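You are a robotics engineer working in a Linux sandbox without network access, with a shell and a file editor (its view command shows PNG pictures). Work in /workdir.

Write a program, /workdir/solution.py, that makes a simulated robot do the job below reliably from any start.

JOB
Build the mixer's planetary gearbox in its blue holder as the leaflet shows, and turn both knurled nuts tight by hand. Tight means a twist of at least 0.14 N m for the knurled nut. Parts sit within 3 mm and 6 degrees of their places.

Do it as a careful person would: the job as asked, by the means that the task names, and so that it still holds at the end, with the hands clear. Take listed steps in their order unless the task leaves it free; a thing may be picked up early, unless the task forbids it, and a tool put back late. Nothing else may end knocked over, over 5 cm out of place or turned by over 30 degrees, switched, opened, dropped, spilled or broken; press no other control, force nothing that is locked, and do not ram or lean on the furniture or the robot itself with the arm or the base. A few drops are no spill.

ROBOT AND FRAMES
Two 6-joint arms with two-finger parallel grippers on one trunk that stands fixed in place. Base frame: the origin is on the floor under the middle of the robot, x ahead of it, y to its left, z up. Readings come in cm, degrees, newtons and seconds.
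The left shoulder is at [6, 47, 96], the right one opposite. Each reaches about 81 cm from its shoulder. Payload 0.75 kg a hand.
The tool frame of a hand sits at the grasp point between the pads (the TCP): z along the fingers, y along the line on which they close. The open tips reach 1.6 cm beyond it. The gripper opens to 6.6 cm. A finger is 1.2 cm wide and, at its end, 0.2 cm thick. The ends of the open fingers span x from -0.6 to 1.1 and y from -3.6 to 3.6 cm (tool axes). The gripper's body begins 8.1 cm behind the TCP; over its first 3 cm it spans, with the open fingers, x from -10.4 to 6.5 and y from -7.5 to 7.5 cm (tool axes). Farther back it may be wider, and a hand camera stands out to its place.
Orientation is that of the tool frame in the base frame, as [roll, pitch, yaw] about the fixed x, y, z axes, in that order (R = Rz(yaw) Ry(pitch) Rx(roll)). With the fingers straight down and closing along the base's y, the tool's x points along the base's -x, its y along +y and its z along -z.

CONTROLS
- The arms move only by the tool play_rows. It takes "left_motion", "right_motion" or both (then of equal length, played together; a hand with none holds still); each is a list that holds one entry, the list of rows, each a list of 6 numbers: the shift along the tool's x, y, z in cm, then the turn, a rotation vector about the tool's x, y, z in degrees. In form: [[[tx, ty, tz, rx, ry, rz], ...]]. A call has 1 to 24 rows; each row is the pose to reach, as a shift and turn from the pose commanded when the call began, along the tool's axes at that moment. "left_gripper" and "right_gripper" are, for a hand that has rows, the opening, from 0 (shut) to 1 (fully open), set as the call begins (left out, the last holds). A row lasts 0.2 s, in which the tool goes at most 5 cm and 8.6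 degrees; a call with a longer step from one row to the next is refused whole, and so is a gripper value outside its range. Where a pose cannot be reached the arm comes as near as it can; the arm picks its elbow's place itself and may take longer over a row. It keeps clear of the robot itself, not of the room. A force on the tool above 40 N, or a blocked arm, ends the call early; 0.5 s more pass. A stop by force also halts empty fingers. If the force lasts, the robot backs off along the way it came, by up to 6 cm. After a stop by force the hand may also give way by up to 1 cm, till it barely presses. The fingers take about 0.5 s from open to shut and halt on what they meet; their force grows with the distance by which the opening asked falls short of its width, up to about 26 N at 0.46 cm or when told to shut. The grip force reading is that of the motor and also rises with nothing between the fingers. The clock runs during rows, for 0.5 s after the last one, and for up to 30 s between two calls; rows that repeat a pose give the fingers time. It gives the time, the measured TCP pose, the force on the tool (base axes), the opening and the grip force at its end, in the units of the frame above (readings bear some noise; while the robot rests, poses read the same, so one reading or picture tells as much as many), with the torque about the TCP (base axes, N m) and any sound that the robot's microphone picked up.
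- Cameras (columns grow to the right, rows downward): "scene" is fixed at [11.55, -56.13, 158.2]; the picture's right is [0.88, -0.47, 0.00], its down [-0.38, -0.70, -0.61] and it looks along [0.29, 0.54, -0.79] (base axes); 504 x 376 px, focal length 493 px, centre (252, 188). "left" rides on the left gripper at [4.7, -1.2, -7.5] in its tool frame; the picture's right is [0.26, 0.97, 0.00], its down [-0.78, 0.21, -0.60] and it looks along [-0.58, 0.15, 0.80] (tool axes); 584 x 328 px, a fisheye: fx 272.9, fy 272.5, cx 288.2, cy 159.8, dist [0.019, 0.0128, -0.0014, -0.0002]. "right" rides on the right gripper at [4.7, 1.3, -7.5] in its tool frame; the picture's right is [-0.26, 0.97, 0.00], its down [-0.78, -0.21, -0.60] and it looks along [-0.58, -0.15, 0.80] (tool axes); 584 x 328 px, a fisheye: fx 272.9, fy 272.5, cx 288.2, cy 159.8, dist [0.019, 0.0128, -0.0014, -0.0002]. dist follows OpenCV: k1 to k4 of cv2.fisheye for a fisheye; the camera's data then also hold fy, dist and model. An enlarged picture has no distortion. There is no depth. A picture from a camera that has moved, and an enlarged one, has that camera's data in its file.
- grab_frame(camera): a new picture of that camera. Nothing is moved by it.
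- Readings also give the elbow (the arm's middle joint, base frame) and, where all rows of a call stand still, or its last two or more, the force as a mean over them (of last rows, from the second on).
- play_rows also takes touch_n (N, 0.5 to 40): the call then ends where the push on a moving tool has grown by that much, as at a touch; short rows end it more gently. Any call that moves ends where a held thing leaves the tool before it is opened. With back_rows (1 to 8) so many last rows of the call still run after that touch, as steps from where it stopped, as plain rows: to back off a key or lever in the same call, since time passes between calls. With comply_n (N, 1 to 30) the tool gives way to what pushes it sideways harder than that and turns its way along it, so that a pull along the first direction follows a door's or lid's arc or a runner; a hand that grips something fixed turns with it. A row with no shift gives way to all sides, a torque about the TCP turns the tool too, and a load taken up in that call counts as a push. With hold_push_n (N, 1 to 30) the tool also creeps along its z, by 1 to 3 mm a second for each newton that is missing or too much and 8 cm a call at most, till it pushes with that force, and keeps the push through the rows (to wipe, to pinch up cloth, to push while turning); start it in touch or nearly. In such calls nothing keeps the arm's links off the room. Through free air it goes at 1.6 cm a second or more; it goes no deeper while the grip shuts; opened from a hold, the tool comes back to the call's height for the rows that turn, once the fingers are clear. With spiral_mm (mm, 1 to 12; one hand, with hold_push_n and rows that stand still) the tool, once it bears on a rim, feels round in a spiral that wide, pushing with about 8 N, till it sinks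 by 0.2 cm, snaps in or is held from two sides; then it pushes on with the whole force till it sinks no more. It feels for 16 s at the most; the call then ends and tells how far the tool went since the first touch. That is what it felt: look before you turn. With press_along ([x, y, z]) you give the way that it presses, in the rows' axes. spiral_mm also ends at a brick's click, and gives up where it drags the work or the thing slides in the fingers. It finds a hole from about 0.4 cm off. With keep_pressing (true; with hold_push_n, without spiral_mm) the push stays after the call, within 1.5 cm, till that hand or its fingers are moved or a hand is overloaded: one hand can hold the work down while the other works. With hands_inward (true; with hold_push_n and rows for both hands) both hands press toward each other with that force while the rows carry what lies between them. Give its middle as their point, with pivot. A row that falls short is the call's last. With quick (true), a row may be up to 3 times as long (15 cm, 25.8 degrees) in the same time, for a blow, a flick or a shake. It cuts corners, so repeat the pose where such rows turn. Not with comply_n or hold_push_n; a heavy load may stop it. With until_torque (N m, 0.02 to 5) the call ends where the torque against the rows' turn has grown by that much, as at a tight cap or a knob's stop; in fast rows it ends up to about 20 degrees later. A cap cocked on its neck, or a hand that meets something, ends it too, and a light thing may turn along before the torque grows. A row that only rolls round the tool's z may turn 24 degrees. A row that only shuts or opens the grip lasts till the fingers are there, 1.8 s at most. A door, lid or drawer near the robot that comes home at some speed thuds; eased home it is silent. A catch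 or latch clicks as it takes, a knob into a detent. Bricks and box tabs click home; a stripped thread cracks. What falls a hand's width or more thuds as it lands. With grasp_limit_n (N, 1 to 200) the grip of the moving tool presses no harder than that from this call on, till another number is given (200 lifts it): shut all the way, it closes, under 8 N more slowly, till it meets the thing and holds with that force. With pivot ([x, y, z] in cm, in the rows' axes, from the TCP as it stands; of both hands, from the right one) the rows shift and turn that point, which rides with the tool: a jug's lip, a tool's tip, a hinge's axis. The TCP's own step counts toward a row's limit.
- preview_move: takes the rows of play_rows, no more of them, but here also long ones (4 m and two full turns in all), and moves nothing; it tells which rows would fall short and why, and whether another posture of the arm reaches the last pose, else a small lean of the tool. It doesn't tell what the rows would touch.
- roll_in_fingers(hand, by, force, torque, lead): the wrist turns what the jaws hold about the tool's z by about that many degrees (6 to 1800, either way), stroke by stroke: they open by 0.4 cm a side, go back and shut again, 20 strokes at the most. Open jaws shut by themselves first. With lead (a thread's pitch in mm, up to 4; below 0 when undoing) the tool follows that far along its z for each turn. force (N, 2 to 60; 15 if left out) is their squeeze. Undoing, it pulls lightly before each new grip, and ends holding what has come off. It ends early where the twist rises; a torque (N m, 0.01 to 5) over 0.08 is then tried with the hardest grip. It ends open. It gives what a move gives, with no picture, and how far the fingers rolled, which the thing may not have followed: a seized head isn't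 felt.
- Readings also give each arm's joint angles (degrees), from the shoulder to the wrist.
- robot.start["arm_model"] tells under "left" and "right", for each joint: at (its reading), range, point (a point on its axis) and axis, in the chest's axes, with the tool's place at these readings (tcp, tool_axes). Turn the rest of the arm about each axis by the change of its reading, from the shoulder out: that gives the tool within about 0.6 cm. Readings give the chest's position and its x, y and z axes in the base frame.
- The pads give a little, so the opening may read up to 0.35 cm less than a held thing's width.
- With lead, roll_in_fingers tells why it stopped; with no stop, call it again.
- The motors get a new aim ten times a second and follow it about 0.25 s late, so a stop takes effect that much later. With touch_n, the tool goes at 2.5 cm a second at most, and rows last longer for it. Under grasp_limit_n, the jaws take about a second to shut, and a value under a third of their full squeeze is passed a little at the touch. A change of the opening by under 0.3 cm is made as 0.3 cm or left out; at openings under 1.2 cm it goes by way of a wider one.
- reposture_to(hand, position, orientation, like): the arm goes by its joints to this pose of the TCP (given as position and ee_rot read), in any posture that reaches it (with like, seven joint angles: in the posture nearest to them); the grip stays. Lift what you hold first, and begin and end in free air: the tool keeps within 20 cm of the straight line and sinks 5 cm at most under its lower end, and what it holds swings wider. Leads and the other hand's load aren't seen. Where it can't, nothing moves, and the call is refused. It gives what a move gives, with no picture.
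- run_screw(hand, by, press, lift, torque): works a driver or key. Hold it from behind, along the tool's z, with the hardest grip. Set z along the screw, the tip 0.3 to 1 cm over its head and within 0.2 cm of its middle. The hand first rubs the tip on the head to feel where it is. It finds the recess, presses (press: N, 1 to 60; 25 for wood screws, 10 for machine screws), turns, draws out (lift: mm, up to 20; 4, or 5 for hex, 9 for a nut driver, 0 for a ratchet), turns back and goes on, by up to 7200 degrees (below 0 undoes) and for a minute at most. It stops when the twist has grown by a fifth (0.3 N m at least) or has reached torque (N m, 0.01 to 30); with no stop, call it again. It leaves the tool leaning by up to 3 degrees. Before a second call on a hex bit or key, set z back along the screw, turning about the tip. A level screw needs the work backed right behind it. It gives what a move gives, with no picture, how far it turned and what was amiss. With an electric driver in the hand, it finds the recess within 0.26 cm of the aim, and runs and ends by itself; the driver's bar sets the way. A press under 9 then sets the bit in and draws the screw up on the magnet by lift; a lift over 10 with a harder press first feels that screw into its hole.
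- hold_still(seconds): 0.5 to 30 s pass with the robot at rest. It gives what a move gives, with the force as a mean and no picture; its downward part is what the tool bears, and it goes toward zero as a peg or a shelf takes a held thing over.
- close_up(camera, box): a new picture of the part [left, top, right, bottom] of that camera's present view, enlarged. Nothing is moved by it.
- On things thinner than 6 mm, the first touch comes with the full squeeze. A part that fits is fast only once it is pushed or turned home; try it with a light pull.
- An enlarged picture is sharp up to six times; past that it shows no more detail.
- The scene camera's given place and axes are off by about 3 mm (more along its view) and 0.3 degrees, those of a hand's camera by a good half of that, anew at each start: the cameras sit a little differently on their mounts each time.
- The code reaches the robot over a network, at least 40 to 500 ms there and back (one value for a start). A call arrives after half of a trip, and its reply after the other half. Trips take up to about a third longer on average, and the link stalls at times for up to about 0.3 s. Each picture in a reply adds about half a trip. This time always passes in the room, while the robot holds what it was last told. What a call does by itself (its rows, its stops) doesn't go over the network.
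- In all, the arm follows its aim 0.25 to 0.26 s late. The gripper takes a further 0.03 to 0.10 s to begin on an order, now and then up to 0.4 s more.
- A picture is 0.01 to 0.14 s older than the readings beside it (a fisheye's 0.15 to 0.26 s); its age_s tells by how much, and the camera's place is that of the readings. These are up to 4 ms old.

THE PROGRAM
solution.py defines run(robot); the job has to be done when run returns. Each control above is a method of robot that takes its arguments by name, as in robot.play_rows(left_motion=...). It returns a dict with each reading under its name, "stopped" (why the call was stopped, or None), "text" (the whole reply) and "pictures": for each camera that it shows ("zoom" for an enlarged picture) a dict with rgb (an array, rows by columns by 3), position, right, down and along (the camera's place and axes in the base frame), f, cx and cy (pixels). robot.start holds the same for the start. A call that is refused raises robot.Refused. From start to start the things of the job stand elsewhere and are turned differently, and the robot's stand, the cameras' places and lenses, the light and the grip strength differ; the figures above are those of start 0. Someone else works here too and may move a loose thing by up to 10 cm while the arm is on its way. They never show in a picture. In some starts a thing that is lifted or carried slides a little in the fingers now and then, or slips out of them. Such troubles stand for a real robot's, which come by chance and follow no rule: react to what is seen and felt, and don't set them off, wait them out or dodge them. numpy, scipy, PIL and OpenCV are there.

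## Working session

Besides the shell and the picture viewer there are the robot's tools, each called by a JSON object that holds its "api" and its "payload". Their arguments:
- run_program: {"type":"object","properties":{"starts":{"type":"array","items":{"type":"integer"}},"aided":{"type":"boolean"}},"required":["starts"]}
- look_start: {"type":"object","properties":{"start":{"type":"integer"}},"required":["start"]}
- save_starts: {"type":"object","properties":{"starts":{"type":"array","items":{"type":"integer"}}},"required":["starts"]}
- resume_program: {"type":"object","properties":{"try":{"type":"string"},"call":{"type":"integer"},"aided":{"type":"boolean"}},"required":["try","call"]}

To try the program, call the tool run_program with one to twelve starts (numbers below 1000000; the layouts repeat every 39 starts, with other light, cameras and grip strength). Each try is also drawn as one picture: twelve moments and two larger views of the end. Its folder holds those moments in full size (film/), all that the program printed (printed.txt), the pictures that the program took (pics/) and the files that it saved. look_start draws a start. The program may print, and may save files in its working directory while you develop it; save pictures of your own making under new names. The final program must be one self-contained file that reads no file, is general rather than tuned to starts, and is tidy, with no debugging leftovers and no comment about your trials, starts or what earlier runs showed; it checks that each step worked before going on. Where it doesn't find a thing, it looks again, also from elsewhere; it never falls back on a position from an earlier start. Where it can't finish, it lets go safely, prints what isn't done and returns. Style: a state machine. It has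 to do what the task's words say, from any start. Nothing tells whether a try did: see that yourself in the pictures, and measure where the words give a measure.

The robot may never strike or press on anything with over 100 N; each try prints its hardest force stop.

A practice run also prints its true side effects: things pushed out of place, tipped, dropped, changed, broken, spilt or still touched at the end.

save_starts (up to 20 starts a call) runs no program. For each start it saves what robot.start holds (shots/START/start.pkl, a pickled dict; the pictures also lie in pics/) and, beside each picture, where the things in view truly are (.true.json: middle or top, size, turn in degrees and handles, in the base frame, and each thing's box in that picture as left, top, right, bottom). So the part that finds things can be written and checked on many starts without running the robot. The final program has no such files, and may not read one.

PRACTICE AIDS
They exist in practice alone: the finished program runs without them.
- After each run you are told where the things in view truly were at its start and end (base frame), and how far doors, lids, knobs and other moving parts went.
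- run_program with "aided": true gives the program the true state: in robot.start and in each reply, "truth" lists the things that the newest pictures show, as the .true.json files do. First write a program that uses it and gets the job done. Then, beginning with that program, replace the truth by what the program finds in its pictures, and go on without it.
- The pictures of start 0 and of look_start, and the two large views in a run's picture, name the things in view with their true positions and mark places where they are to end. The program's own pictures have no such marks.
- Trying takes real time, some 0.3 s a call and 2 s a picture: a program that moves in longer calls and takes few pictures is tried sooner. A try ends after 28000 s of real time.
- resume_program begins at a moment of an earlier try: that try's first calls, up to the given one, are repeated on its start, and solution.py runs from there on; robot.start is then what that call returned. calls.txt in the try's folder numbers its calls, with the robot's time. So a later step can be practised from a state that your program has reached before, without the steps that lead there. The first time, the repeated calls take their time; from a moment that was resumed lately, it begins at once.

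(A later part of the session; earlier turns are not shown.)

```bash
cd /workdir; cat src/c_view.py src/d_parts.py
```

```text
# ----------------------------------------------------------------------------------------------
# Pictures, and fitting shapes to their edges.
# ----------------------------------------------------------------------------------------------


def camera_frame(picture):
    axes = np.stack([picture["right"], picture["down"], picture["along"]], 1)
    return pose(picture["position"], Rotation.from_matrix(axes).as_matrix())


class View:
    """A picture with its lens and the camera's best known pose."""

    def __init__(self, picture, frame=None):
        self.rgb = np.asarray(picture["rgb"])
        self.frame = camera_frame(picture) if frame is None else frame
        self.focal = np.array([picture["f"], picture.get("fy", picture["f"])])
        self.centre = np.array([picture["cx"], picture["cy"]]) - 0.5
        self.fisheye = picture["dist"] if picture.get("model") == "fisheye" else None
        self.size = np.array(self.rgb.shape[1::-1])
        self.blockers = []
        self.smooth = cv2.GaussianBlur(self.rgb.astype(np.float32), (0, 0), 0.8)

    @property
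    def eye(self):
        return self.frame[:3, 3]

    def tint(self):
        """How much redder and bluer than the green bench each pixel is, and how much lighter."""
        red, green, blue = np.moveaxis(np.log(self.smooth + 8), 2, 0)
        tint = np.stack([red - green, blue - green, green], -1)
        greenish = (tint[..., 0] < -0.07) & (np.abs(tint[..., 1] + 0.19) < 0.12) & (green > 4.2)
        return tint - (np.median(tint[greenish], 0) if greenish.any() else (-0.17, -0.19, 5.1))

    def project(self, points):
        local = (np.asarray(points, float) - self.eye) @ self.frame[:3, :3]
        if self.fisheye is None:
            return local[..., :2] / np.maximum(local[..., 2:], 1e-3) * self.focal + self.centre
        out = length(local[..., :2])[..., None] + 1e-9
        angle = np.arctan2(out, local[..., 2:])
        bent = angle * np.polyval([*self.fisheye[::-1], 1], angle ** 2)
        return local[..., :2] / out * bent * self.focal + self.centre

    def rays(self, pixels):
        flat = (np.asarray(pixels, float) - self.centre) / self.focal
        if self.fisheye is not None:
            bent = angle = length(flat)[..., None] + 1e-9
            for _ in range(6):
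                angle = bent / np.polyval([*self.fisheye[::-1], 1], angle ** 2)
            flat = flat / bent * np.tan(np.minimum(angle, 1.5))
        return unit(np.concatenate([flat, np.ones_like(flat[..., :1])], -1)) @ self.frame[:3, :3].T

    def on_level(self, pixels, z):
        rays = self.rays(pixels)
        return self.eye + rays * ((z - self.eye[2]) / np.minimum(rays[..., 2:], -1e-3))

    def inside(self, pixels, margin=0):
        return ((pixels >= margin) & (pixels <= self.size - 1 - margin)).all(-1)

    def scale(self, point):
        """Pixels to the cm at a point."""
        across = unit(np.cross(point - self.eye, self.frame[:3, 1]))
        return length(self.project(point + 0.1 * across) - self.project(point)) * 10

    def sample(self, pixels, image=None):
        pixels = np.asarray(pixels, np.float32)
        return cv2.remap(self.smooth if image is None else image, pixels[..., 0], pixels[..., 1],
                         cv2.INTER_LINEAR, borderMode=cv2.BORDER_REPLICATE)

    def sees(self, points, others=()):
        """Which points are in the picture and behind nothing."""
        seen = self.inside(self.project(points), 3)
        for shape, frame, grow in [*others, *self.blockers]:
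            back = inverse(frame)
            seen[seen] = ~shape.hides(carry(back, points[seen]), carry(back, self.eye), grow)
        return seen

    def edges(self, bodies, others=()):
        """Points of the bodies' visible edges, their pixels, and the edges' normals there."""
        points, tangents = [], []
        for shape, frame in bodies:
            local, along = shape.edges(carry(inverse(frame), self.eye))
            points.append(carry(frame, local))
            tangents.append(along @ frame[:3, :3].T)
        points, tangents = np.vstack(points), np.vstack(tangents)
        seen = self.sees(points, [(*body, -0.012) for body in bodies] + list(others))
        seen &= np.abs((unit(points - self.eye) * tangents).sum(1)) < 0.97
        points, tangents = points[seen], tangents[seen]
        pixels = self.project(points)
        along = unit(self.project(points + 0.01 * tangents) - pixels)
        return points, pixels, along[:, ::-1] * (1, -1)

    def steps_across(self, pixels, normals, reach):
        """Where the colour steps along each normal within so many pixels, and how clearly."""
        offsets = np.arange(-reach - 2.0, reach + 2.5)
        sideways = normals[:, ::-1] * (1, -1)
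        middle = pixels[:, None] + normals[:, None] * offsets[:, None]
        left, centre, right = (self.sample(middle + k * sideways[:, None]) for k in (-1.5, 0, 1.5))
        profile = (left + centre + right) / 3
        slope = length(profile[:, 2:] - profile[:, :-2]) / 2
        drift = length(right - left)[:, 2:-2] / 3
        before, here, after = slope[:, :-2], slope[:, 1:-1], slope[:, 2:]
        peak = (here > before) & (here >= after) & self.inside(middle[:, 2:-2], 2)
        place = offsets[2:-2] + 0.5 * (before - after) / np.minimum(before - 2 * here + after, -1e-6)
        clarity = here ** 2 / (here ** 2 + 25 + 4 * drift ** 2)
        return np.where(peak, place, 0), np.where(peak, clarity, 0)

    def best_shift(self, bodies, reach, others=(), grain=0.06):
        """The shift in pixels, within reach (cm), that lays the bodies' edges on the picture's."""
        points, pixels, normals = self.edges(bodies, others)
        if len(points) < 8:
            return np.zeros(2), 0.0
        scale = self.scale(points.mean(0))
        shrink = max(1.0, grain * scale)
        span = int(np.ceil(reach * scale / shrink))
        small = cv2.resize(cv2.GaussianBlur(self.smooth, (0, 0), 0.6 * shrink), None,
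                           fx=1 / shrink, fy=1 / shrink, interpolation=cv2.INTER_LINEAR)
        across, down = (cv2.Sobel(small, cv2.CV_32F, 1 - k, k) / 8 for k in (0, 1))
        xx, yy, xy = (across ** 2).sum(2), (down ** 2).sum(2), (across * down).sum(2)
        field = np.stack([xx - yy, 2 * xy]) / (xx + yy + 20)
        field = np.pad(field, ((0, 0), (span + 1, span + 1), (span + 1, span + 1)))
        cells = np.round((pixels + 0.5) / shrink + 0.5).astype(int)
        cells = np.clip(cells, 0, np.array(small.shape[1::-1]) + 1)
        doubled = np.stack([normals[:, 0] ** 2 - normals[:, 1] ** 2, 2 * normals.prod(1)], 1)
        score = np.zeros((2 * span + 1,) * 2, np.float32)
        for (x, y), (a, b) in zip(cells, doubled.astype(np.float32)):
            window = field[:, y:y + 2 * span + 1, x:x + 2 * span + 1]
            score += a * window[0] + b * window[1]
        y, x = np.unravel_index(score.argmax(), score.shape)
        return (np.array([x, y]) - span) * shrink, float(score.max() / len(cells))


@dataclass
class Fit:
    motion: np.ndarray
    spread: np.ndarray
    match: float
    count: int


def spread_of(shift, angle):
    """Covariance of a pose from its standard deviations of shift and of turn."""
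    return np.diag(np.r_[np.broadcast_to(shift, 3), np.broadcast_to(angle, 3)] ** 2 + 1e-10)


def pixel_rates(view, points, pivot):
    """How the points' pixels follow a nudge about the pivot."""
    pixels = view.project(points)
    by_shift = np.stack([view.project(points + 0.01 * axis) - pixels for axis in np.eye(3)], 2) * 100
    by_turn = np.cross((points - pivot)[:, None], by_shift) * RAD
    return np.concatenate([by_shift, by_turn], 2)


def fit(views, bodies, pivot, spread, others=(), search=0.0, reach=0.2, grain=0.06):
    """Move the bodies as one, within the given spread, till their edges lie on the pictures'."""
    stiffness = np.linalg.inv(spread)
    step = np.zeros(6)

    def moved():
        return [(shape, nudge(step, pivot) @ frame) for shape, frame in bodies]

    if search:
        shift, _ = views[0].best_shift(bodies, search, others, grain)
        points = views[0].edges(bodies, others)[0]
        if len(points):
            rates = pixel_rates(views[0], points, pivot).reshape(-1, 6)
            weight = 10 / len(points)
            step = np.linalg.solve(weight * rates.T @ rates + stiffness,
                                   weight * rates.T @ np.tile(shift, len(points)))
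    information, matches = stiffness, np.zeros(0)
    for width in (reach, reach / 2, reach / 4):
        found = []
        for view in views:
            points, pixels, normals = view.edges(moved(), others)
            if len(points) >= 6:
                window = max(3, int(round(width * view.scale(points.mean(0)))))
                rates = np.einsum("nk,nkj->nj", normals, pixel_rates(view, points, pivot + step[:3]))
                found.append((rates, window, *view.steps_across(pixels, normals, window)))
        change = np.zeros(6)
        for share in (0.5, 0.5, 0.35, 0.35, 0.25, 0.25, 0.2):
            information, pull, matches = stiffness.copy(), -stiffness @ (step + change), [np.zeros(0)]
            for rates, window, places, clarity in found:
                blur = max(0.8, share * window)
                misses = places - (rates @ change)[:, None]
                likely = clarity * np.exp(-0.5 * (misses / blur) ** 2)
                likely /= likely.sum(1, keepdims=True) + 0.2
                trust = 1 / (4 * blur ** 2)
                information += trust * (rates.T * likely.sum(1)) @ rates
                pull += trust * rates.T @ (likely * misses).sum(1)
                matches.append((clarity * (np.abs(misses) < 1.5)).max(1))
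            change += np.linalg.solve(information, pull)
            matches = np.concatenate(matches)
        step = np.r_[step[:3] + change[:3], turn_of(turn(change[3:]) @ turn(step[3:]))]
    match = float(matches.mean()) if len(matches) else 0.0
    return Fit(nudge(step, pivot), np.linalg.inv(information), match, len(matches))


# ----------------------------------------------------------------------------------------------
# The holder and the parts. Each frame lies on the axis, at the bottom; ears lie along its y.
# ----------------------------------------------------------------------------------------------


def rectangle(x, y):
    return np.array([[x, y], [-x, y], [-x, -y], [x, -y]])


def holder_shape():
    shape = Shape(0.2).box((-4.2, 4.2), (-5.5, 5.5), (0, 0.6)).outline(rectangle(4.17, 5.46), 0.58)
    shape.outline(rectangle(2.65, 3.1), 3.6).outline(rectangle(2.65, 3.1), 0.6)
    shape.outline(rectangle(0.5, 2.8) - (3.45, 0), 0.65).circle(1.0, 2.36)
    for side in (-1, 1):
        shape.box((side * 1.9, side * 2.65), (-3.1, 3.1), (0, 3.6))
        shape.box((-2.65, 2.65), (side * 2.35, side * 3.1), (0, 3.6))
        shape.line((side * 1.9, -3.1, 3.6), (side * 1.9, 3.1, 3.6))
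        shape.line((-1.7, side * 2.35, 3.6), (1.7, side * 2.35, 3.6))
    for corner, bolt in zip(rectangle(2.65, 3.1), rectangle(3.4, 4.7)):
        shape.line((*corner, 0.6), (*corner, 3.6))
        shape.outline(heading(np.arange(6) * 60.0)[:, :2] * 0.425 + bolt, 0.9)
        shape.tube(0.37, 0, 0.9, at=bolt)
    return shape


def add_ears(shape, low, high, holes=True):
    for side, at in zip((-1, 1), STUDS):
        angles = np.arange(-135.0, 136, 15) + 90 * side
        shape.tube(0.62, low, high, 0.28 * holes, at).barrel(0.62, low, high, at)
        shape.circle(0.62, low, at, angles).circle(0.62, high, at, angles)
        shape.box((-0.35, 0.35), (side * 2.7, side * 3.1), (low, high))
        if holes:
            shape.circle(0.37, high, at)
    return shape


def housing_shape():
    shape = add_ears(Shape().drum(2.8, 1.4, 2.6, 1.62), 1.4, 2.6, holes=False)
    shape.tube(1.7, 0, 1.7, 0.82).circle(1.705, 2.6).circle(1.62, 1.7).circle(0.82, 1.7)
    for at in STUDS:
        shape.pin(0.245, 2.6, 7.52, at)
    return shape


def ring_shape(height):
    return add_ears(Shape().drum(2.8, 0, height, 2.35), 0, height)


def cover_shape():
    shape = add_ears(Shape().drum(2.8, 0, 0.7, 0.55), 0, 0.7).drum(1.47, 0.7, 1.58, 1.12)
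    return shape.circle(1.2, 1.58).circle(0.55, 0.88)


def carrier_shape(pins, low, high, top, foot):
    shape = Shape(0.1).drum(2.15, low, high - 0.045).circle(2.105, high)
    shape.tube(foot, 0, low).barrel(foot, 0.1, low)
    for at in pin_places(pins):
        shape.pin(0.29, high, top, at)
    return shape.circle(foot - 0.03, 0.1)


def pin_places(count):
    return heading(np.arange(count) * 360 / count)[:, :2] * 1.5


def bearing_shape(radius, height, bore, seal):
    shape = Shape(0.08).drum(radius, 0, height - 0.04, bore).circle(bore, height - 0.04)
    for edge in (bore + 0.045, *seal, radius - 0.043):
        shape.circle(edge, height)
    return shape


def planet_shape(height):
    shape = Shape(0.06).tube(0.85, 0, height, 0.3).teeth(18, 0.96, 0.78, height)
    shape.circle(0.38, height).circle(0.31, height - 0.07).barrel(0.97, 0, height)
    return shape.circle(0.97, 0, angles=np.arange(18) * 20.0)


def pinion_shape():
    shape = Shape(0.08).tube(0.55, 0, 1.0).teeth(12, 0.68, 0.48, 1.0).barrel(0.66, 0, 1.0)
    return shape.circle(0.66, 0, angles=np.arange(12) * 30.0).pin(0.39, 1.0, 3.8)


def nut_shape():
    shape = Shape(0.06).drum(1.0, 0.9, 1.9, 0.25).circle(0.31, 1.9)
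    return shape.tube(0.59, 0, 0.9).barrel(0.59, 0, 0.9).circle(0.59, 0)


@dataclass(eq=False)
class Kind:
    name: str
    shape: Shape
    colour: str
    height: float
    width: float  # between the fingers
    grip: float  # how low the fingertips come, above its bottom
    period: float  # the turn after which it looks the same, 0 for any
    eared: bool = False
    reversible: bool = False
    slant: float = 0.0  # from how far off the vertical it is best watched

    @property
    def size(self):
        return max(self.height, self.width + 2.5 * self.eared)


STUDS = np.array([[0, -3.42], [0, 3.42]])
HOLDER = holder_shape()
HOUSING = Kind("housing", housing_shape(), "steel", 7.5, 5.6, 1.6, 180, eared=True)
LARGE_BEARING = Kind("large bearing", bearing_shape(1.6, 0.9, 0.753, (0.957, 1.425)), "red",
                     0.9, 3.2, 0.45, 0, reversible=True)
OUTPUT_CARRIER = Kind("output carrier", carrier_shape(4, 4.31, 4.85, 6.0, 0.73), "steel",
                      6.0, 4.3, 4.0, 90)
STEEL_PLANET = Kind("steel planet", planet_shape(1.2), "steel", 1.2, 1.8, 0.55, 20, reversible=True)
TALL_RING = Kind("tall black ring gear", ring_shape(2.0), "black", 2.0, 5.6, 0.7, 180, True, True)
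BLACK_CARRIER = Kind("black planet carrier", carrier_shape(3, 1.36, 1.77, 2.6, 0.66), "black",
                     2.6, 4.3, 1.25, 120)
BRONZE_PLANET = Kind("bronze planet", planet_shape(0.9), "bronze", 0.9, 1.8, 0.3, 20, reversible=True)
SHORT_RING = Kind("short bronze ring gear", ring_shape(1.4), "bronze", 1.4, 5.6, 0.3, 180, True, True)
PINION = Kind("motor pinion", pinion_shape(), "steel", 3.8, 0.78, 1.9, 30)
COVER = Kind("end cover", cover_shape(), "steel", 1.58, 5.6, 0.15, 180, eared=True)
SMALL_BEARING = Kind("small bearing", bearing_shape(1.1, 0.7, 0.4, (0.58, 0.985)), "red",
                     0.7, 2.2, 0.2, 0, reversible=True)
NUT = Kind("knurled nut", nut_shape(), "bronze", 1.9, 2.0, 0.85, 0)


# ----------------------------------------------------------------------------------------------
# The gripper, in the tool's frame.
# ----------------------------------------------------------------------------------------------

FULL_OPENING = 6.6
PINCH = np.array([0.3, 0, 1.15])
FINGER = [(1.6, -0.25, 0.85, 0, 0.2), (-1, -1.15, 1.38, 0.22, 1.35),
          (-4.5, -2.8, 2.0, 0.48, 2.9), (-8.1, -3.2, 2.9, 0.6, 3.6)]


@functools.lru_cache(maxsize=None)
def fingers(opening):
    """Both fingers, from their sections: height, least and most x, inner and outer y."""
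    shape = Shape(0.08)
    for side in (-1, 1):
        sections = [np.array([(x, side * (opening / 2 + y), z) for x, y in
                              ((back, inner), (front, inner), (front, outer), (back, outer))])
                    for z, back, front, inner, outer in FINGER]
        for lower, upper in itertools.pairwise(sections):
            shape.hull(np.vstack([lower, upper]))
        tip, above = sections[:2]
        shape.line(tip[0], tip[1]).line(tip[1], tip[2]).line(tip[0], above[0]).line(tip[2], above[2])
    return shape


def palm_shape():
    shape = Shape().box((-3.6, 3.6), (-7.5, 7.5), (-12, -8.1)).box((2, 6.7), (-3.6, 3.6), (-12, -6.9))
    shape.hull([(x, y, z) for y in (-2.4, 2.4)
                for x, z in ((-3, -8.1), (-10.5, -9.4), (-12, -12), (-9, -15), (-3, -15))])
    return shape.box((-4, 4), (-4, 4), (-24, -12))


PALM = palm_shape()
```

```bash
cd /workdir; cat src/e_arm.py src/f_world.py
```

```text
# ----------------------------------------------------------------------------------------------
# The arms.
# ----------------------------------------------------------------------------------------------

JOINTS = [0, 1, 3, 4, 5, 6]
SHOULDER = 1
PLAY = np.array([0.3, 1.7, 0.3, 0.3, 0.2, 0.4])  # how far a joint's aim turns back before it follows


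class Trouble(Exception):
    """A step did not go as planned."""


class Missing(Trouble):
    """A part is not where it was seen."""


class Chain:
    """The angles of an arm's six joints against the pose of its tool."""

    def __init__(self, model, chest):
        at = np.array(model["at"])[JOINTS]
        _, self.shoulder, elbow, _, wrist, _ = np.array(model["point"])[JOINTS] + chest
        self.limits = np.array(model["range"])[JOINTS].T
        self.sense = np.sign(model["axis"][0][2])
        upper = elbow - self.shoulder
        self.upper, self.fore = length(upper), length(wrist - elbow)
        self.hand = length(model["tcp"] + chest - wrist)
        self.crook = math.atan2(upper @ heading(self.sense * at[0]), upper[2]) / RAD - at[1]

    def forward(self, angles):
        swing, shoulder, elbow, twist, bend, roll = angles
        base = about_z(self.sense * swing)
        fore = base @ about_y(shoulder + elbow)
        tool = fore @ about_z(self.sense * twist) @ about_y(bend) @ about_z(self.sense * roll)
        return pose(self.shoulder + self.upper * base @ about_y(shoulder + self.crook)[:, 2]
                    + self.fore * fore[:, 2] + self.hand * tool[:, 2], tool)

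    def backward(self, tool):
        """The angles for a pose, with the elbow up and the wrist bent forward; None if too far."""
        x, y, z = tool[:3, 3] - self.hand * tool[:3, 2] - self.shoulder
        span = math.hypot(x, y, z)
        if not 10 < span < self.upper + self.fore:
            return None
        swing = math.atan2(y, x) / RAD
        elbow = math.acos((span ** 2 - self.upper ** 2 - self.fore ** 2) / (2 * self.upper * self.fore))
        shoulder = math.atan2(math.hypot(x, y), z) - math.atan2(
            self.fore * math.sin(elbow), self.upper + self.fore * math.cos(elbow))
        wrist = (about_z(swing) @ about_y((shoulder + elbow) / RAD)).T @ tool[:3, :3]
        return np.array([self.sense * swing, shoulder / RAD - self.crook, elbow / RAD + self.crook,
                         self.sense * math.atan2(wrist[1, 2], wrist[0, 2]) / RAD,
                         math.acos(min(1.0, wrist[2, 2])) / RAD,
                         self.sense * math.atan2(wrist[2, 1], -wrist[2, 0]) / RAD])

    def nearest(self, tool, angles):
        """The angles for a pose that lies close to the one at the given angles."""
        for _ in range(4):
            rates = self.rates(angles)
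            angles = angles + np.linalg.solve(rates.T @ rates + 1e-4 * np.eye(6),
                                              rates.T @ gap(tool, self.forward(angles)))
        return angles

    def rates(self, angles):
        here = self.forward(angles)
        return np.stack([gap(self.forward(angles + step), here) for step in np.eye(6) / 100], 1) * 100


class Arm:
    """One arm. Its motors lag behind their aim and the tool lies off their readings; poses given
    to it and read from it are true ones, as well as the pictures have shown them."""

    def __init__(self, robot, name):
        self.robot, self.name = robot, name
        self.chain = Chain(robot.start["arm_model"][name], np.array(robot.start["chest position"]))
        self.note(robot.start)
        self.aim = self.chain.forward(self.angles)
        self.lens = View(robot.start["pictures"][name])
        self.given_mount = self.mount = inverse(self.aim) @ self.lens.frame
        self.offsets = np.zeros(6)
        self.correction = np.eye(4)
        self.lag = np.array([-0.1, -1.8, 0.3, 0.0, -0.5, -0.2])
        self.play = PLAY / 2
        self.asked = FULL_OPENING

    def note(self, reply):
        rotation = Rotation.from_euler("xyz", reply[self.name + "_ee_rot"], degrees=True)
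        self.angles = self.chain.nearest(pose(reply[self.name + "_position"], rotation.as_matrix()),
                                         np.array(reply[self.name + "_joint angles"])[JOINTS])
        self.opening = reply[self.name + "_opening"]
        self.force = np.array(reply[self.name + "_wrist_force"])
        self.torque = np.array(reply[self.name + "_wrist_torque"])

    @property
    def tool(self):
        return self.tool_at(self.angles)

    def tool_at(self, angles):
        return self.correction @ self.chain.forward(angles + self.offsets)

    def angles_for(self, tool):
        angles = self.chain.backward(inverse(self.correction) @ tool)
        return None if angles is None else angles - self.offsets

    def strain(self, tool):
        """How awkward a pose is for the arm: 0 at ease, 1 or more where it must not be sent."""
        angles = self.angles_for(tool)
        if angles is None:
            return 9.0
        low, high = self.chain.limits
        room = np.minimum(angles - low, high - angles).min()
        return max(0.0, (12 - room) / 8, (50 - angles[2]) / 24, (30 - angles[4]) / 18,
                   (abs(angles[3]) - 100) / 40)

    def send(self, aims, **options):
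        """Send the motors' aim through these poses. Returns why it was stopped, if it was."""
        for first in range(0, len(aims), 24):
            back = inverse(self.aim)
            rows = [[*(back @ aim)[:3, 3].tolist(), *turn_of((back @ aim)[:3, :3]).tolist()]
                    for aim in aims[first:first + 24]]
            reply = self.robot.play_rows(**{self.name + "_motion": [rows]}, **options)
            self.note(reply)
            self.aim = aims[first + len(rows) - 1]
            if reply["stopped"]:
                self.aim = self.chain.forward(self.angles)
                return reply["stopped"]
        return None

    @property
    def lead(self):
        return self.chain.nearest(self.aim, self.angles) - self.angles

    def drive(self, path, **options):
        """Run the joints' aim through these angles."""
        aims = [self.aim]
        for aim in map(self.chain.forward, path):
            start, way = aims[-1], gap(aim, aims[-1])
            count = int(max(length(way[:3]) / 4.8, length(way[3:]) / 8.3)) + 1
            aims += [between(start, aim, (k + 1) / count) for k in range(count)]
        stopped = self.send(aims[1:], **options)
        if stopped:
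            self.play = PLAY / 2
            raise Trouble(stopped)

    def follow(self, path, **options):
        """Run the joints through these angles, leading each by its usual lag in the way it goes."""
        aims, last = [], self.angles
        for angles in path:
            before = self.play
            self.play = np.where(np.abs(angles - last) > 0.015, PLAY * (angles > last), before)
            if abs(self.play - before)[SHOULDER] > 0.6:
                aims.append(last + self.lag + self.play)
            aims.append(angles + self.lag + self.play)
            last = angles
        self.drive(aims, **options)
        self.lag = self.lag + np.clip(last - self.angles, -0.6, 0.6) / 4

    def glide(self, path, pace=1.0, **options):
        """Follow a line of joint angles, easing in and out."""
        path = np.vstack([self.angles, path])
        tools = [self.chain.forward(angles) for angles in path]
        ways = np.array([gap(*pair) for pair in itertools.pairwise(tools)])
        marks = np.cumsum(np.r_[0, np.maximum(length(ways[:, :3]) / 3, length(ways[:, 3:]) / 7)])
        marks /= pace
        ease = min(marks[-1] / 2, 1.5)
        count = int(marks[-1] + 2 * ease) + 2
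        speed = np.minimum(np.arange(count) + 0.7, np.arange(count)[::-1] + 0.3).clip(0, 2 * ease + 0.01)
        times = np.cumsum(speed) / speed.sum() * marks[-1]
        self.follow(np.stack([np.interp(times, marks, joint) for joint in path.T], 1), **options)

    def line(self, start, end):
        """Joint angles along the straight line between two poses."""
        way = gap(end, start)
        count = int(max(length(way[:3]), length(way[3:]) / 3)) + 1
        path = [self.angles_for(between(start, end, (k + 1) / count)) for k in range(count)]
        if any(angles is None for angles in path):
            raise Trouble("out of reach")
        return path

    def slide(self, target, pace=0.6, **options):
        self.glide(self.line(self.tool, target), pace, **options)

    def miss(self, target, point):
        """Shift of a point of the tool, and turn, that are left to the target."""
        return np.r_[carry(target, point) - carry(self.tool, point), gap(target, self.tool)[3:]]

    def approach(self, miss, point):
        """One fine step. A joint that turns back gets lost in its play, so few of them do."""
        rates = self.chain.rates(self.angles + self.offsets)
        rates[:3] += np.cross(rates[3:].T * RAD, self.tool[:3, :3] @ point).T
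        weights = np.array([50, 50, 12, 2, 2, 1])
        gains = np.r_[0.65, 0.65, 0.85, [np.clip(length(miss[3:]) / 3, 0.4, 0.9)] * 3]
        rates = np.vstack([rates * weights[:, None], 1.5 * np.eye(6)])
        wanted = np.r_[miss * weights * gains, np.zeros(6)]
        ways, choices = np.where(self.play > PLAY / 2, 1, -1), []
        for signs in map(np.array, itertools.product((1, -1), repeat=6)):
            amounts, left = nnls(rates * signs, wanted)
            bother = (signs != ways) @ [2, 9 * (ways[SHOULDER] > 0), 3, 1, 2, 0.1]
            choices.append((left ** 2 + bother, amounts * signs))
        change = min(choices, key=lambda choice: choice[0])[1]
        lead = self.lead - 0.6 * PLAY * ways * (change * ways < -0.01)
        if change[SHOULDER] > 0.01:
            lead[SHOULDER] = max(self.lead[SHOULDER], self.lag[SHOULDER] + PLAY[SHOULDER] - 0.4)
        elif change[SHOULDER] < -0.01:
            lead[SHOULDER] = min(self.lead[SHOULDER], self.lag[SHOULDER] + 0.3)
        self.play = np.where(np.abs(change) > 0.01, PLAY * (change > 0), self.play)
        self.drive([self.angles + lead + share * change for share in (0.7, 1)])

    def settle(self, target, point=PINCH, within=0.08, under=0.3):
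        """Bring a point of the tool to where it lies in the target pose, or at most so far under."""
        for tried in range(20):
            miss, slack = self.miss(target, point), max(1, tried / 8)
            if (length(miss[:2]) < within * slack and -0.1 < miss[2] / slack < under
                    and length(miss[3:]) < 1.2 * slack):
                return
            miss[2] = max(miss[2], -0.4)
            self.approach(miss, point)
        raise Trouble("the arm does not get to its place")

    def relax(self):
        """Take the downward push off the tool."""
        lead = self.lead
        lead[SHOULDER] = min(lead[SHOULDER], self.lag[SHOULDER] + PLAY[SHOULDER] - 0.5)
        self.drive([self.angles + lead])

    def grip(self, opening, force=200):
        self.asked = float(np.clip(opening, 0, FULL_OPENING))
        return self.send([self.aim], grasp_limit_n=force,
                         **{self.name + "_gripper": self.asked / FULL_OPENING})

    def look(self, point, radius):
        """An enlarged picture of what lies round a point."""
        self.lens.frame = self.tool @ self.mount
        half = np.clip(radius * self.lens.scale(point), 49, self.lens.size[1] / 2)
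        middle = np.clip(self.lens.project(point), half, self.lens.size - half)
        reply = self.robot.close_up(camera=self.name, box=[*(middle - half).tolist(),
                                                           *(middle + half).tolist()])
        return self.view_of(reply["pictures"]["zoom"])

    def look_wide(self):
        return self.view_of(self.robot.grab_frame(camera=self.name)["pictures"][self.name])

    def correct(self, motion, view):
        """Take in that the world appeared in a view as if moved so."""
        back = inverse(motion)
        self.correction = back @ self.correction
        view.frame = back @ view.frame
        view.blockers = [(shape, back @ frame, grow) for shape, frame, grow in view.blockers]

    def view_of(self, picture):
        self.angles = self.chain.nearest(camera_frame(picture) @ inverse(self.given_mount), self.angles)
        view = View(picture, self.tool @ self.mount)
        view.blockers.append((fingers(round(self.opening, 1)), self.tool, 0.06))
        return view
# ----------------------------------------------------------------------------------------------
# What is known of the bench, and how the gripper gets at things on it.
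# ----------------------------------------------------------------------------------------------

BENCH = 74.0
TRAVEL = BENCH + 13.5
DOWN = np.diag([-1.0, 1, -1])


@dataclass(eq=False)
class Thing:
    kind: Kind
    frame: np.ndarray
    fitted: bool = False

    @property
    def body(self):
        return self.kind.shape, self.frame

    @property
    def middle(self):
        return carry(self.frame, UP * self.kind.height / 2)


class World:
    def __init__(self, holder):
        self.holder = holder
        self.things = []
        self.fixtures = []
        self.walls = Shape().box((0, 150), (-150, 150), (0, BENCH)).box((-40, 18), (-70, 70), (0, 89))

    def add_leaflet(self, right, left):
        foot = self.holder[0, 3] + 9.5
        self.walls.hull([(foot + x, y, BENCH + z) for y in (right, left)
                         for x, z in ((0, 0), (11, 32), (25, 0))])

    def gearbox(self):
        return [(HOLDER, self.holder)] + [thing.body for thing in self.things if thing.fitted]

    def bodies(self, but=None):
        return [(HOLDER, self.holder), *self.fixtures,
                *(thing.body for thing in self.things if thing is not but)]

    def obstacles(self, place, but=None):
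        """Points on everything that stands round a place."""
        points = np.vstack([carry(frame, shape.skin) for shape, frame in self.bodies(but)])
        away = length(points[:, :2] - place[:2])
        return points[(away < 22) & (points[:, 2] > place[2] - 2.5)]

    def clearance(self, tool, opening, points):
        """The gripper's room, less an allowance that grows with the distance from its tips."""
        hand = fingers(round(opening, 1))
        corners = np.vstack(hand.corners + PALM.corners)
        reach = length(corners - PINCH)
        corners = carry(tool, corners)
        room = (self.walls.distance(corners) - 0.07 * reach)[reach > opening / 2 + 2].min()
        local = carry(inverse(tool), points[points[:, 2] > corners[:, 2].min() - 0.03])
        allowance = 0.04 * np.maximum(1.6 - local[:, 2], 0)
        for shape, near in ((hand, (np.abs(local[:, 0]) < 4.2) & (local[:, 2] < 2.6)),
                            (PALM, local[:, 2] < -5.5)):
            near &= np.abs(local[:, 1]) < 8.5
            room = (shape.distance(local[near]) - allowance[near]).min(initial=room)
        return room


def grasp(kind, lean, yaw):
    """The tool's pose in the frame of a part that it holds. The fingers lean about the line on
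    which they close: with the camera below them for a positive lean, else with it above."""
    rotation = about_z(yaw) @ about_y(-lean) @ DOWN
    to_corner = np.clip(lean / 75, -0.2, 0.2)
    height = kind.grip + 0.45 * math.cos(lean * RAD) + (0.55 - abs(to_corner)) * abs(math.sin(lean * RAD))
    return pose(UP * height - rotation @ (PINCH + (to_corner, 0, 0)), rotation)


def squared(grip, kind):
    """Where the shutting pads bring a part that stands so in the tool's frame."""
    pinch = carry(grip, UP * (kind.grip + 0.3))
    tilt = np.cross(grip[:3, 2], grip[:3, 2] * (1, 0, 1)) / RAD
    return nudge(np.r_[0, -pinch[1], 0, tilt], pinch) @ grip


def stances(world, arm, kind, frame, opening, rise, but):
    """The cost of each lean and yaw at which the arm can hold a part that stands so."""
    points = world.obstacles(carry(frame, UP * kind.grip), but)
    own = carry(frame, kind.shape.skin)
    own = own[length(kind.shape.skin[:, :2]) > kind.width / 2 + 0.15] if kind.eared else own[:0]
    points = np.vstack([points, own])
    costs = {}
    for lean, yaw in itertools.product(range(-50, 51, 5), range(0, 360, 10)):
        tool = frame @ grasp(kind, lean, yaw)
        strain = max(arm.strain(tool), arm.strain(shifted(tool, UP * rise)))
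        if strain < 1:
            room = min(world.clearance(tool, width, points)
                       for width in {opening, kind.width if kind.eared else opening})
            if room > 0.03:
                costs[lean, yaw] = 2 * strain ** 2 + 12 * max(0, 0.6 - room) ** 2
    return costs


@dataclass
class Plan:
    arm: Arm
    lean: float
    pick_yaw: float
    place_yaw: float
    cost: float


def plan_transfer(world, arms, thing, goal, rise):
    """The easiest way for one arm to take a part and bring it to the goal, or None."""
    kind, plans = thing.kind, []
    for arm in arms:
        picks = stances(world, arm, kind, thing.frame, open_for(kind), 5, thing)
        places = stances(world, arm, kind, goal, kind.width + 0.5, rise, thing) if picks else {}
        for (lean, pick_yaw), (same, place_yaw) in itertools.product(picks, places):
            if lean == same and not (kind.eared and (pick_yaw - place_yaw) % 180):
                sight = ((lean + 26 - kind.slant) / 40) ** 2 + (lean / 32) ** 2
                plans.append(Plan(arm, lean, pick_yaw, place_yaw,
                                  picks[lean, pick_yaw] + places[lean, place_yaw] + sight))
    return min(plans, key=lambda plan: plan.cost, default=None)


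def open_for(kind):
    return min(kind.width + 1.6, FULL_OPENING)


def lifted(arm, angles, level):
    """Raise the arm at its shoulder till the whole gripper is above a level."""
    corners = np.vstack([PINCH, *PALM.corners])
    angles = angles.copy()
    for _ in range(3):
        points = carry(arm.tool_at(angles), corners)
        lowest = points[points[:, 2].argmin()]
        angles[SHOULDER] -= max(0, level - lowest[2]) / length((lowest - arm.chain.shoulder)[:2]) / RAD
    return angles


def travel(arm, target, hang=0.0, **options):
    """Go over everything on the bench to a pose."""
    start, end = arm.angles, arm.angles_for(target)
    if end is None:
        raise Trouble("out of reach")
    count = int(np.abs(end - start).max() / 5) + 2
    over = [lifted(arm, angles, TRAVEL + hang) for angles in np.linspace(start, end, count)]
    arm.glide([*np.linspace(start, over[0], 4)[1:], *over[1:], *np.linspace(over[-1], end, 4)[1:]],
              **options)


def viewpoint(arm, point, lean, yaw, distance):
    """The tool's pose from which its camera sees a point just ahead of the fingertips."""
    rotation = about_z(yaw) @ about_y(-lean) @ DOWN
    eye = arm.mount[:3, 3]
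    return pose(point - rotation @ (eye + unit(np.array([1.0, 0, 1.6]) - eye) * distance), rotation)


def bearing(arm, point):
    way = point - arm.chain.shoulder
    return math.atan2(way[1], way[0]) / RAD


def find_viewpoint(world, arm, point, distance, lean, turned):
    """The viewpoint nearest to the wished lean and turn from the arm's own line, or None."""
    choices = sorted(itertools.product(range(-50, 51, 5), range(-90, 91, 10)),
                     key=lambda choice: math.hypot(choice[0] - lean, (choice[1] - turned) / 2))
    points = world.obstacles(point)
    for lean, turned in choices:
        tool = viewpoint(arm, point, lean, bearing(arm, point) + turned + 180 * (lean < 0), distance)
        if arm.strain(tool) < 0.7 and world.clearance(tool, FULL_OPENING, points) > 2.5:
            return tool
    return None
```

```bash
cd /workdir; cat src/g_see.py src/h_job.py
```

```text
# ----------------------------------------------------------------------------------------------
# Finding the holder, and learning from it how the arms and cameras lie off their readings.
# ----------------------------------------------------------------------------------------------


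def blobs(mask, least):
    count, labels, stats, middles = cv2.connectedComponentsWithStats(mask.astype(np.uint8))
    return [(labels == k, middles[k]) for k in range(1, count) if stats[k, 4] >= least]


def holder_guesses(view):
    """Places on the bench where something blue of about the holder's size lies."""
    redder, bluer, _ = np.moveaxis(view.tint, 2, 0)
    guesses = []
    for mask, middle in blobs((bluer > 0.15) & (bluer > redder + 0.13), 40):
        place = view.on_level(middle, BENCH + 1.5)
        if 15 < mask.sum() / view.scale(place) ** 2 < 200 and abs(place[1]) < 30 and place[0] < 66:
            guesses.append(pose([*place[:2], BENCH]))
    return guesses


def fit_holder(view, frame, spread, search):
    first = fit([view], [(HOLDER, frame)], frame[:3, 3], spread, search=search, reach=0.6, grain=0.12)
    frame = first.motion @ frame
    second = fit([view], [(HOLDER, frame)], frame[:3, 3], spread, reach=0.25)
    second.motion = second.motion @ first.motion
    return second


def solve_offsets(arms, sights, seen):
    """Joint offsets of the arms, and the holder's pose, from sights of it: each the arm, its
    angles and the holder's pose in its camera's frame."""
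    def holder_of(values):
        return pose(seen[:3, 3] + values[:3], yaw=yaw_of(seen) + values[3])

    def misses(values):
        offsets = dict(zip(arms, values[4:].reshape(-1, 6)))
        found = [values[:4] / (0.5, 0.5, 0.05, 0.4), values[4:] / 3]
        for arm, angles, holder in sights:
            believed = arm.chain.forward(angles + offsets[arm]) @ arm.mount @ holder
            found.append(gap(believed, holder_of(values)) / np.repeat([0.2, 0.4], 3))
        return np.concatenate(found)

    values = least_squares(misses, np.zeros(4 + 6 * len(arms)), loss="soft_l1").x
    for arm, offsets in zip(arms, values[4:].reshape(-1, 6)):
        arm.offsets = offsets
    return holder_of(values)


def fit_part(view, kind, frame, spread, others=(), search=0.0):
    """A part's best match and pose near a frame. Its teeth and its close-lying rims are easily
    taken one for another, so the fit starts from several turns and distances."""
    def refined(start, search, reach):
        pivot = carry(start, UP * kind.height / 2)
        found = fit([view], [(kind.shape, start)], pivot, spread, others, search, reach, 0.05)
        return found.match, found.motion @ start

    turns = np.arange(3) * kind.period / 3 if 0 < kind.period <= 30 else [0]
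    tries = [refined(frame @ pose(yaw=angle), search, 0.2) for angle in turns]
    frame = max(tries, key=lambda entry: entry[0])[1]
    for share in (-0.025, 0, 0.025):
        tries.append(refined(shifted(frame, share * (view.eye - carry(frame, UP * kind.height))), 0, 0.06))
    return max(tries[-3:], key=lambda entry: entry[0])
# ----------------------------------------------------------------------------------------------
# The job.
# ----------------------------------------------------------------------------------------------


@dataclass
class Step:
    kind: Kind
    host: int | None  # the step whose part carries this one
    place: tuple  # in the host's frame
    entry: float  # the height over its seat at which it first meets the gearbox
    release: float  # the height at which the fingers have to let go


STEPS = [
    Step(HOUSING, None, (0, 0, 2.4), 1.2, 0),
    Step(LARGE_BEARING, 0, (0, 0, 1.7), 0.9, 0.5),
    Step(OUTPUT_CARRIER, 0, (0, 0, -1.6), 4.2, 0.3),
    *(Step(STEEL_PLANET, 2, (*at, 4.85), 1.15, 0.7) for at in pin_places(4)),
    Step(TALL_RING, 0, (0, 0, 2.6), 4.9, 0),
    Step(BLACK_CARRIER, 0, (0, 0, 3.3), 1.15, 0.2),
    *(Step(BRONZE_PLANET, 8, (*at, 1.77), 0.83, 0.3) for at in pin_places(3)),
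    Step(SHORT_RING, 0, (0, 0, 4.6), 2.9, 0),
    Step(PINION, 8, (0, 0, 1.77), 0.9, 0),
    Step(COVER, 0, (0, 0, 6.0), 2.85, 0),
    Step(SMALL_BEARING, 14, (0, 0, 0.88), 1.95, 0.55),
]


class Job:
    def __init__(self, robot):
        self.robot = robot
        self.arms = [Arm(robot, name) for name in ("left", "right")]
        self.world = None
        self.arm = None
        self.built = []

    def park(self, arm):
        arm.correction = np.eye(4)
        travel(arm, pose(arm.chain.shoulder + (24, 0, 8), DOWN))

    def use(self, arm):
        if self.arm not in (None, arm):
            self.park(self.arm)
        self.arm = arm

    def scene_view(self, point=None, radius=0.0):
        whole = View(self.robot.start["pictures"]["scene"])
        if point is None:
            return View(self.robot.grab_frame(camera="scene")["pictures"]["scene"])
        half = np.minimum(whole.size / whole.size[1] * max(32, radius * whole.scale(point)), whole.size / 2)
        middle = np.clip(whole.project(point), half, whole.size - half)
        box = [*(middle - half).tolist(), *(middle + half).tolist()]
        return View(self.robot.close_up(camera="scene", box=box)["pictures"]["zoom"])

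    def find_holder(self):
        best = None
        for guess in holder_guesses(self.scene_view()):
            view = self.scene_view(guess[:3, 3], 9)
            found = fit_holder(view, guess, spread_of([3, 3, 0.01], [0.01, 0.01, 1]), 5)
            if best is None or found.match > best[0]:
                best = found.match, found.motion @ guess
        self.world = World(pose([*best[1][:2, 3], BENCH], yaw=yaw_of(best[1])))

    def calibrate(self):
        world, seen, sights = self.world, self.world.holder, []
        for arm in self.arms:
            self.use(arm)
            glimpses = []
            stands = [(28, 25, 0), (22, 30, 35), (22, 30, -35), (22, 5, 0), (21, -20, 30), (19, -35, 20), (19, -30, -25)]
            for distance, lean, turned in stands:
                target = find_viewpoint(world, arm, world.holder[:3, 3] + 2 * UP, distance, lean, turned)
                if target is None:
                    continue
                travel(arm, target)
                known = any(arm is sight[0] for sight in sights)
                view = arm.look(world.holder[:3, 3] + 2 * UP, 9 if known else 14)
                found = fit_holder(view, world.holder, spread_of(1, 2) if known else spread_of(2, 4), 2.5 if known else 6)
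                0 and note("holder", arm.name, found.match, gap(found.motion @ world.holder, world.holder))
                if found.match > 0.55:
                    sights.append((arm, arm.angles, inverse(view.frame) @ found.motion @ world.holder))
                    world.holder = solve_offsets(self.arms, sights, seen)
                if distance == 28 or lean == -35:
                    glimpses.append(self.find_fingers(arm))
            found = fit(glimpses, [(fingers(FULL_OPENING), np.eye(4))], np.zeros(3), spread_of(0.2, 0.01), reach=0.35)
            note("fingers", found.match, found.motion[:3, 3])
            arm.mount = inverse(found.motion) @ arm.mount
            world.holder = solve_offsets(self.arms, sights, seen)
            note(arm.offsets, world.holder[:3, 3], yaw_of(world.holder))

    def find_fingers(self, arm):
        view = arm.look(carry(arm.tool, [0.3, 0, 1]), 4.5)
        view.blockers, view.frame = [], arm.mount
        return view

    def locate(self, arm, thing, search):
        """Look at a loose part; correct where it lies and how the arm stands to the bench."""
        kind = thing.kind
        view = arm.look(thing.middle, kind.size * 0.6 + search + 0.6)
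        others = [(*body, 0.05) for body in self.world.bodies(thing)]
        spread = spread_of([search, search, 0.4], [0.4, 0.4, 4 if kind.period else 0.01])
        match, frame = fit_part(view, kind, thing.frame, spread, others, search)
        note("locate", kind.name, match, gap(frame, thing.frame))
        if match < 0.45:
            raise Missing(f"the {kind.name} is not where it was")
        thing.frame = pose([*frame[:2, 3], thing.frame[2, 3]], yaw=yaw_of(frame))
        arm.correct(frame @ inverse(thing.frame), view)

    def pick(self, thing, plan):
        arm, kind = plan.arm, thing.kind
        self.use(arm)
        yaw = yaw_of(thing.frame) + plan.pick_yaw

        def target(height=0.0):
            turned = plan.pick_yaw if kind.eared else yaw - yaw_of(thing.frame)
            return shifted(thing.frame @ grasp(kind, plan.lean, turned), UP * height)

        above = kind.height - kind.grip + 2.5
        back = -heading(yaw) * above * max(0, math.tan(plan.lean * RAD) - 0.2)
        arm.correction = np.eye(4)
        travel(arm, shifted(target(above), back), **{arm.name + "_gripper": 1.0})
        self.locate(arm, thing, 1.5)
        arm.grip(open_for(kind))
        near = min(1.2, above - 2)
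        arm.glide(arm.line(arm.tool, target(above - 1.7)) + arm.line(target(above - 1.7), target(near)), 0.5)
        self.locate(arm, thing, 0.4)
        arm.settle(target(0.5), within=0.12)
        arm.settle(target(0.06), within=0.1, under=0.1)
        note("at", arm.miss(target(), PINCH))
        arm.grip(0, 12)
        note("shut", arm.miss(target(), PINCH))
        arm.grip(0)
        note("opening", arm.opening, arm.miss(target(), PINCH))
        if abs(arm.opening + 0.1 - kind.width) > 0.3:
            raise Trouble(f"the fingers did not shut on the {kind.name}")
        self.grip = squared(inverse(arm.tool) @ thing.frame, kind)
        start = arm.tool
        arm.slide(shifted(start, UP * 1.2), 0.15)
        note("lifted", arm.miss(shifted(start, UP * 1.2), PINCH), arm.force, arm.opening)
        arm.slide(shifted(start, UP * 5), 0.5)
        self.check_grip(arm, thing, arm.look(carry(arm.tool @ self.grip, UP * kind.height / 2), kind.size * 0.55 + 0.6))

    def check_grip(self, arm, thing, view):
        """Follow the part in the fingers: by a little, or by more if it has clearly slid."""
        kind, held = thing.kind, arm.tool @ self.grip
        pinch, spin = carry(arm.tool, PINCH), 1 if kind.period else 0.01
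        firm = fit([view], [(kind.shape, held)], pinch, spread_of([0.1, 0.1, 0.03], [0.2, 0.2, 3 * spin]), reach=0.15)
        slid = fit([view], [(kind.shape, held)], pinch, spread_of(0.3, [4, 4, 6 * spin]), search=0.7)
        found = slid if slid.match > firm.match + 0.08 else firm
        note("grip", firm.match, gap(firm.motion @ held, held), slid.match, gap(slid.motion @ held, held))
        if found.match < 0.4:
            raise Trouble(f"the {kind.name} is not in the fingers")
        thing.frame = found.motion @ held
        self.grip = inverse(arm.tool) @ thing.frame

    def sight_gearbox(self, arm, point, radius, held=None, search=0.0):
        view = arm.look(point, radius)
        others = [(held.kind.shape, arm.tool @ self.grip if arm.asked == 0 else held.frame, 0.08)] if held else []
        found = fit([view], self.world.gearbox(), point, spread_of(0.4, 0.7), others, search, 0.25)
        note("gearbox", found.match, found.count, gap(found.motion @ pose(point), pose(point)))
        arm.correct(found.motion, view)
        return view

    def refit(self, view, thing, others, spread, reach=0.12):
        found = fit([view], [thing.body], thing.middle, spread, others + [(*body, 0.02) for body in self.world.bodies(thing)], reach=reach)
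        note("refit", thing.kind.name, found.match, found.count, gap(found.motion @ thing.frame, thing.frame))
        thing.frame = found.motion @ thing.frame
        return found.match

    def lower(self, arm, target, step):
        """Feed the held part down, slowly while it is off the middle, till it is in or held up."""
        foot, pushed, trace = self.grip[:3, 3], 0.0, []
        for _ in range(60):
            miss = arm.miss(target(step.release), foot)
            height, aside = step.release - miss[2], length(miss[:2])
            trace.append("%.2f/%.2f" % (height - step.entry, aside))
            if miss[2] > -0.06 or pushed > 0.7:
                break
            if height > step.entry - 0.15:
                miss[2] = -np.clip(height - step.entry - 0.1, 0.2 if aside < 0.08 else 0.02, 0.3)
            else:
                miss[2] = max(miss[2] - 0.05, -0.4)
                miss[:2] *= max(0, 1 - 0.03 / aside)
            before = carry(arm.tool, foot)[2]
            arm.approach(miss, foot)
            pushed = max(0, pushed - 0.85 * miss[2] - 2 * (before - carry(arm.tool, foot)[2]))
        note("down", *trace, "pushed", pushed, "left", height - step.release)
        if pushed > 0.3:
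            arm.relax()

    def place(self, thing, plan, step):
        arm, kind, entry = plan.arm, thing.kind, step.entry
        arm.correction = np.eye(4)
        host = self.built[step.host] if step.host is not None else None
        wished = self.seat(step) @ grasp(kind, plan.lean, plan.place_yaw)

        def target(height):
            goal = shifted(self.seat(step), UP * height)
            turned = yaw_of(inverse(goal) @ wished @ self.grip)
            return goal @ pose(yaw=180 * round(turned / 180) if kind.eared else turned) @ inverse(self.grip)

        def watch(search=0.0):
            view = self.sight_gearbox(arm, self.seat(step)[:3, 3] + UP * entry, 5.5, thing, search)
            self.check_grip(arm, thing, view)
            if host:
                self.refit(view, host, [], spread_of([0.04, 0.04, 0.002], [0.01, 0.01, 3]))
            miss = arm.miss(target(0), self.grip[:3, 3])
            note("seen", miss, "over entry", -miss[2] - entry)
            return -miss[2], length(miss[:2])

        travel(arm, target(max(entry + 1.5, BENCH + 10.5 - self.seat(step)[2, 3] - kind.grip)), kind.grip + 0.5)
        height, _ = watch(1.0)
        if height > entry + 1.7:
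            arm.glide(arm.line(arm.tool, target(height)) + arm.line(target(height), target(entry + 1.2)), 0.4)
        for tries_left in (3, 2, 1, 0):
            arm.settle(target(entry + 0.6), self.grip[:3, 3], 0.12)
            watch()
            self.lower(arm, target, step)
            height, aside = watch()
            show_truth(kind)
            if height < step.release + (0.3 if aside < 0.07 else 0.12):
                break
            if tries_left < 2 and height < entry - 0.35:
                break
            arm.slide(target(entry + 0.9), 0.2)
            if not tries_left:
                raise Trouble(f"the {kind.name} does not go in")
        goal = target(0) @ self.grip
        points = self.world.obstacles(goal[:3, 3] + UP * kind.grip, thing)
        widths = [width for width in np.linspace(open_for(kind), kind.width + 0.5, 4)
                  if self.world.clearance(shifted(arm.tool, UP * 0.2), width, points) > 0.1]
        start = arm.tool
        arm.grip(max(widths, default=kind.width + 0.5))
        note("opened", arm.opening, gap(arm.tool, start))
        arm.slide(shifted(start, UP * 1.2), 0.15)
        arm.slide(shifted(start, UP * max(3, BENCH + 12 - start[2, 3])), 0.4)
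        arm.grip(FULL_OPENING)
        thing.frame = goal
        view = self.sight_gearbox(arm, goal[:3, 3], 5.5, thing, search=0.6)
        others = [(*body, 0.02) for body in self.world.bodies(thing)]
        match, frame = fit_part(view, kind, goal, spread_of([0.1, 0.1, 0.3], [0.3, 0.3, 4 if kind.period else 0.01]), others)
        note("placed", match, gap(frame, goal))
        thing.frame = pose([*frame[:2, 3], goal[2, 3]], yaw=yaw_of(frame))
        thing.fitted = True
        self.built.append(thing)

    def seat(self, step):
        base = self.world.holder if step.host is None else self.built[step.host].frame
        return pose(carry(base, step.place), yaw=yaw_of(base))
```

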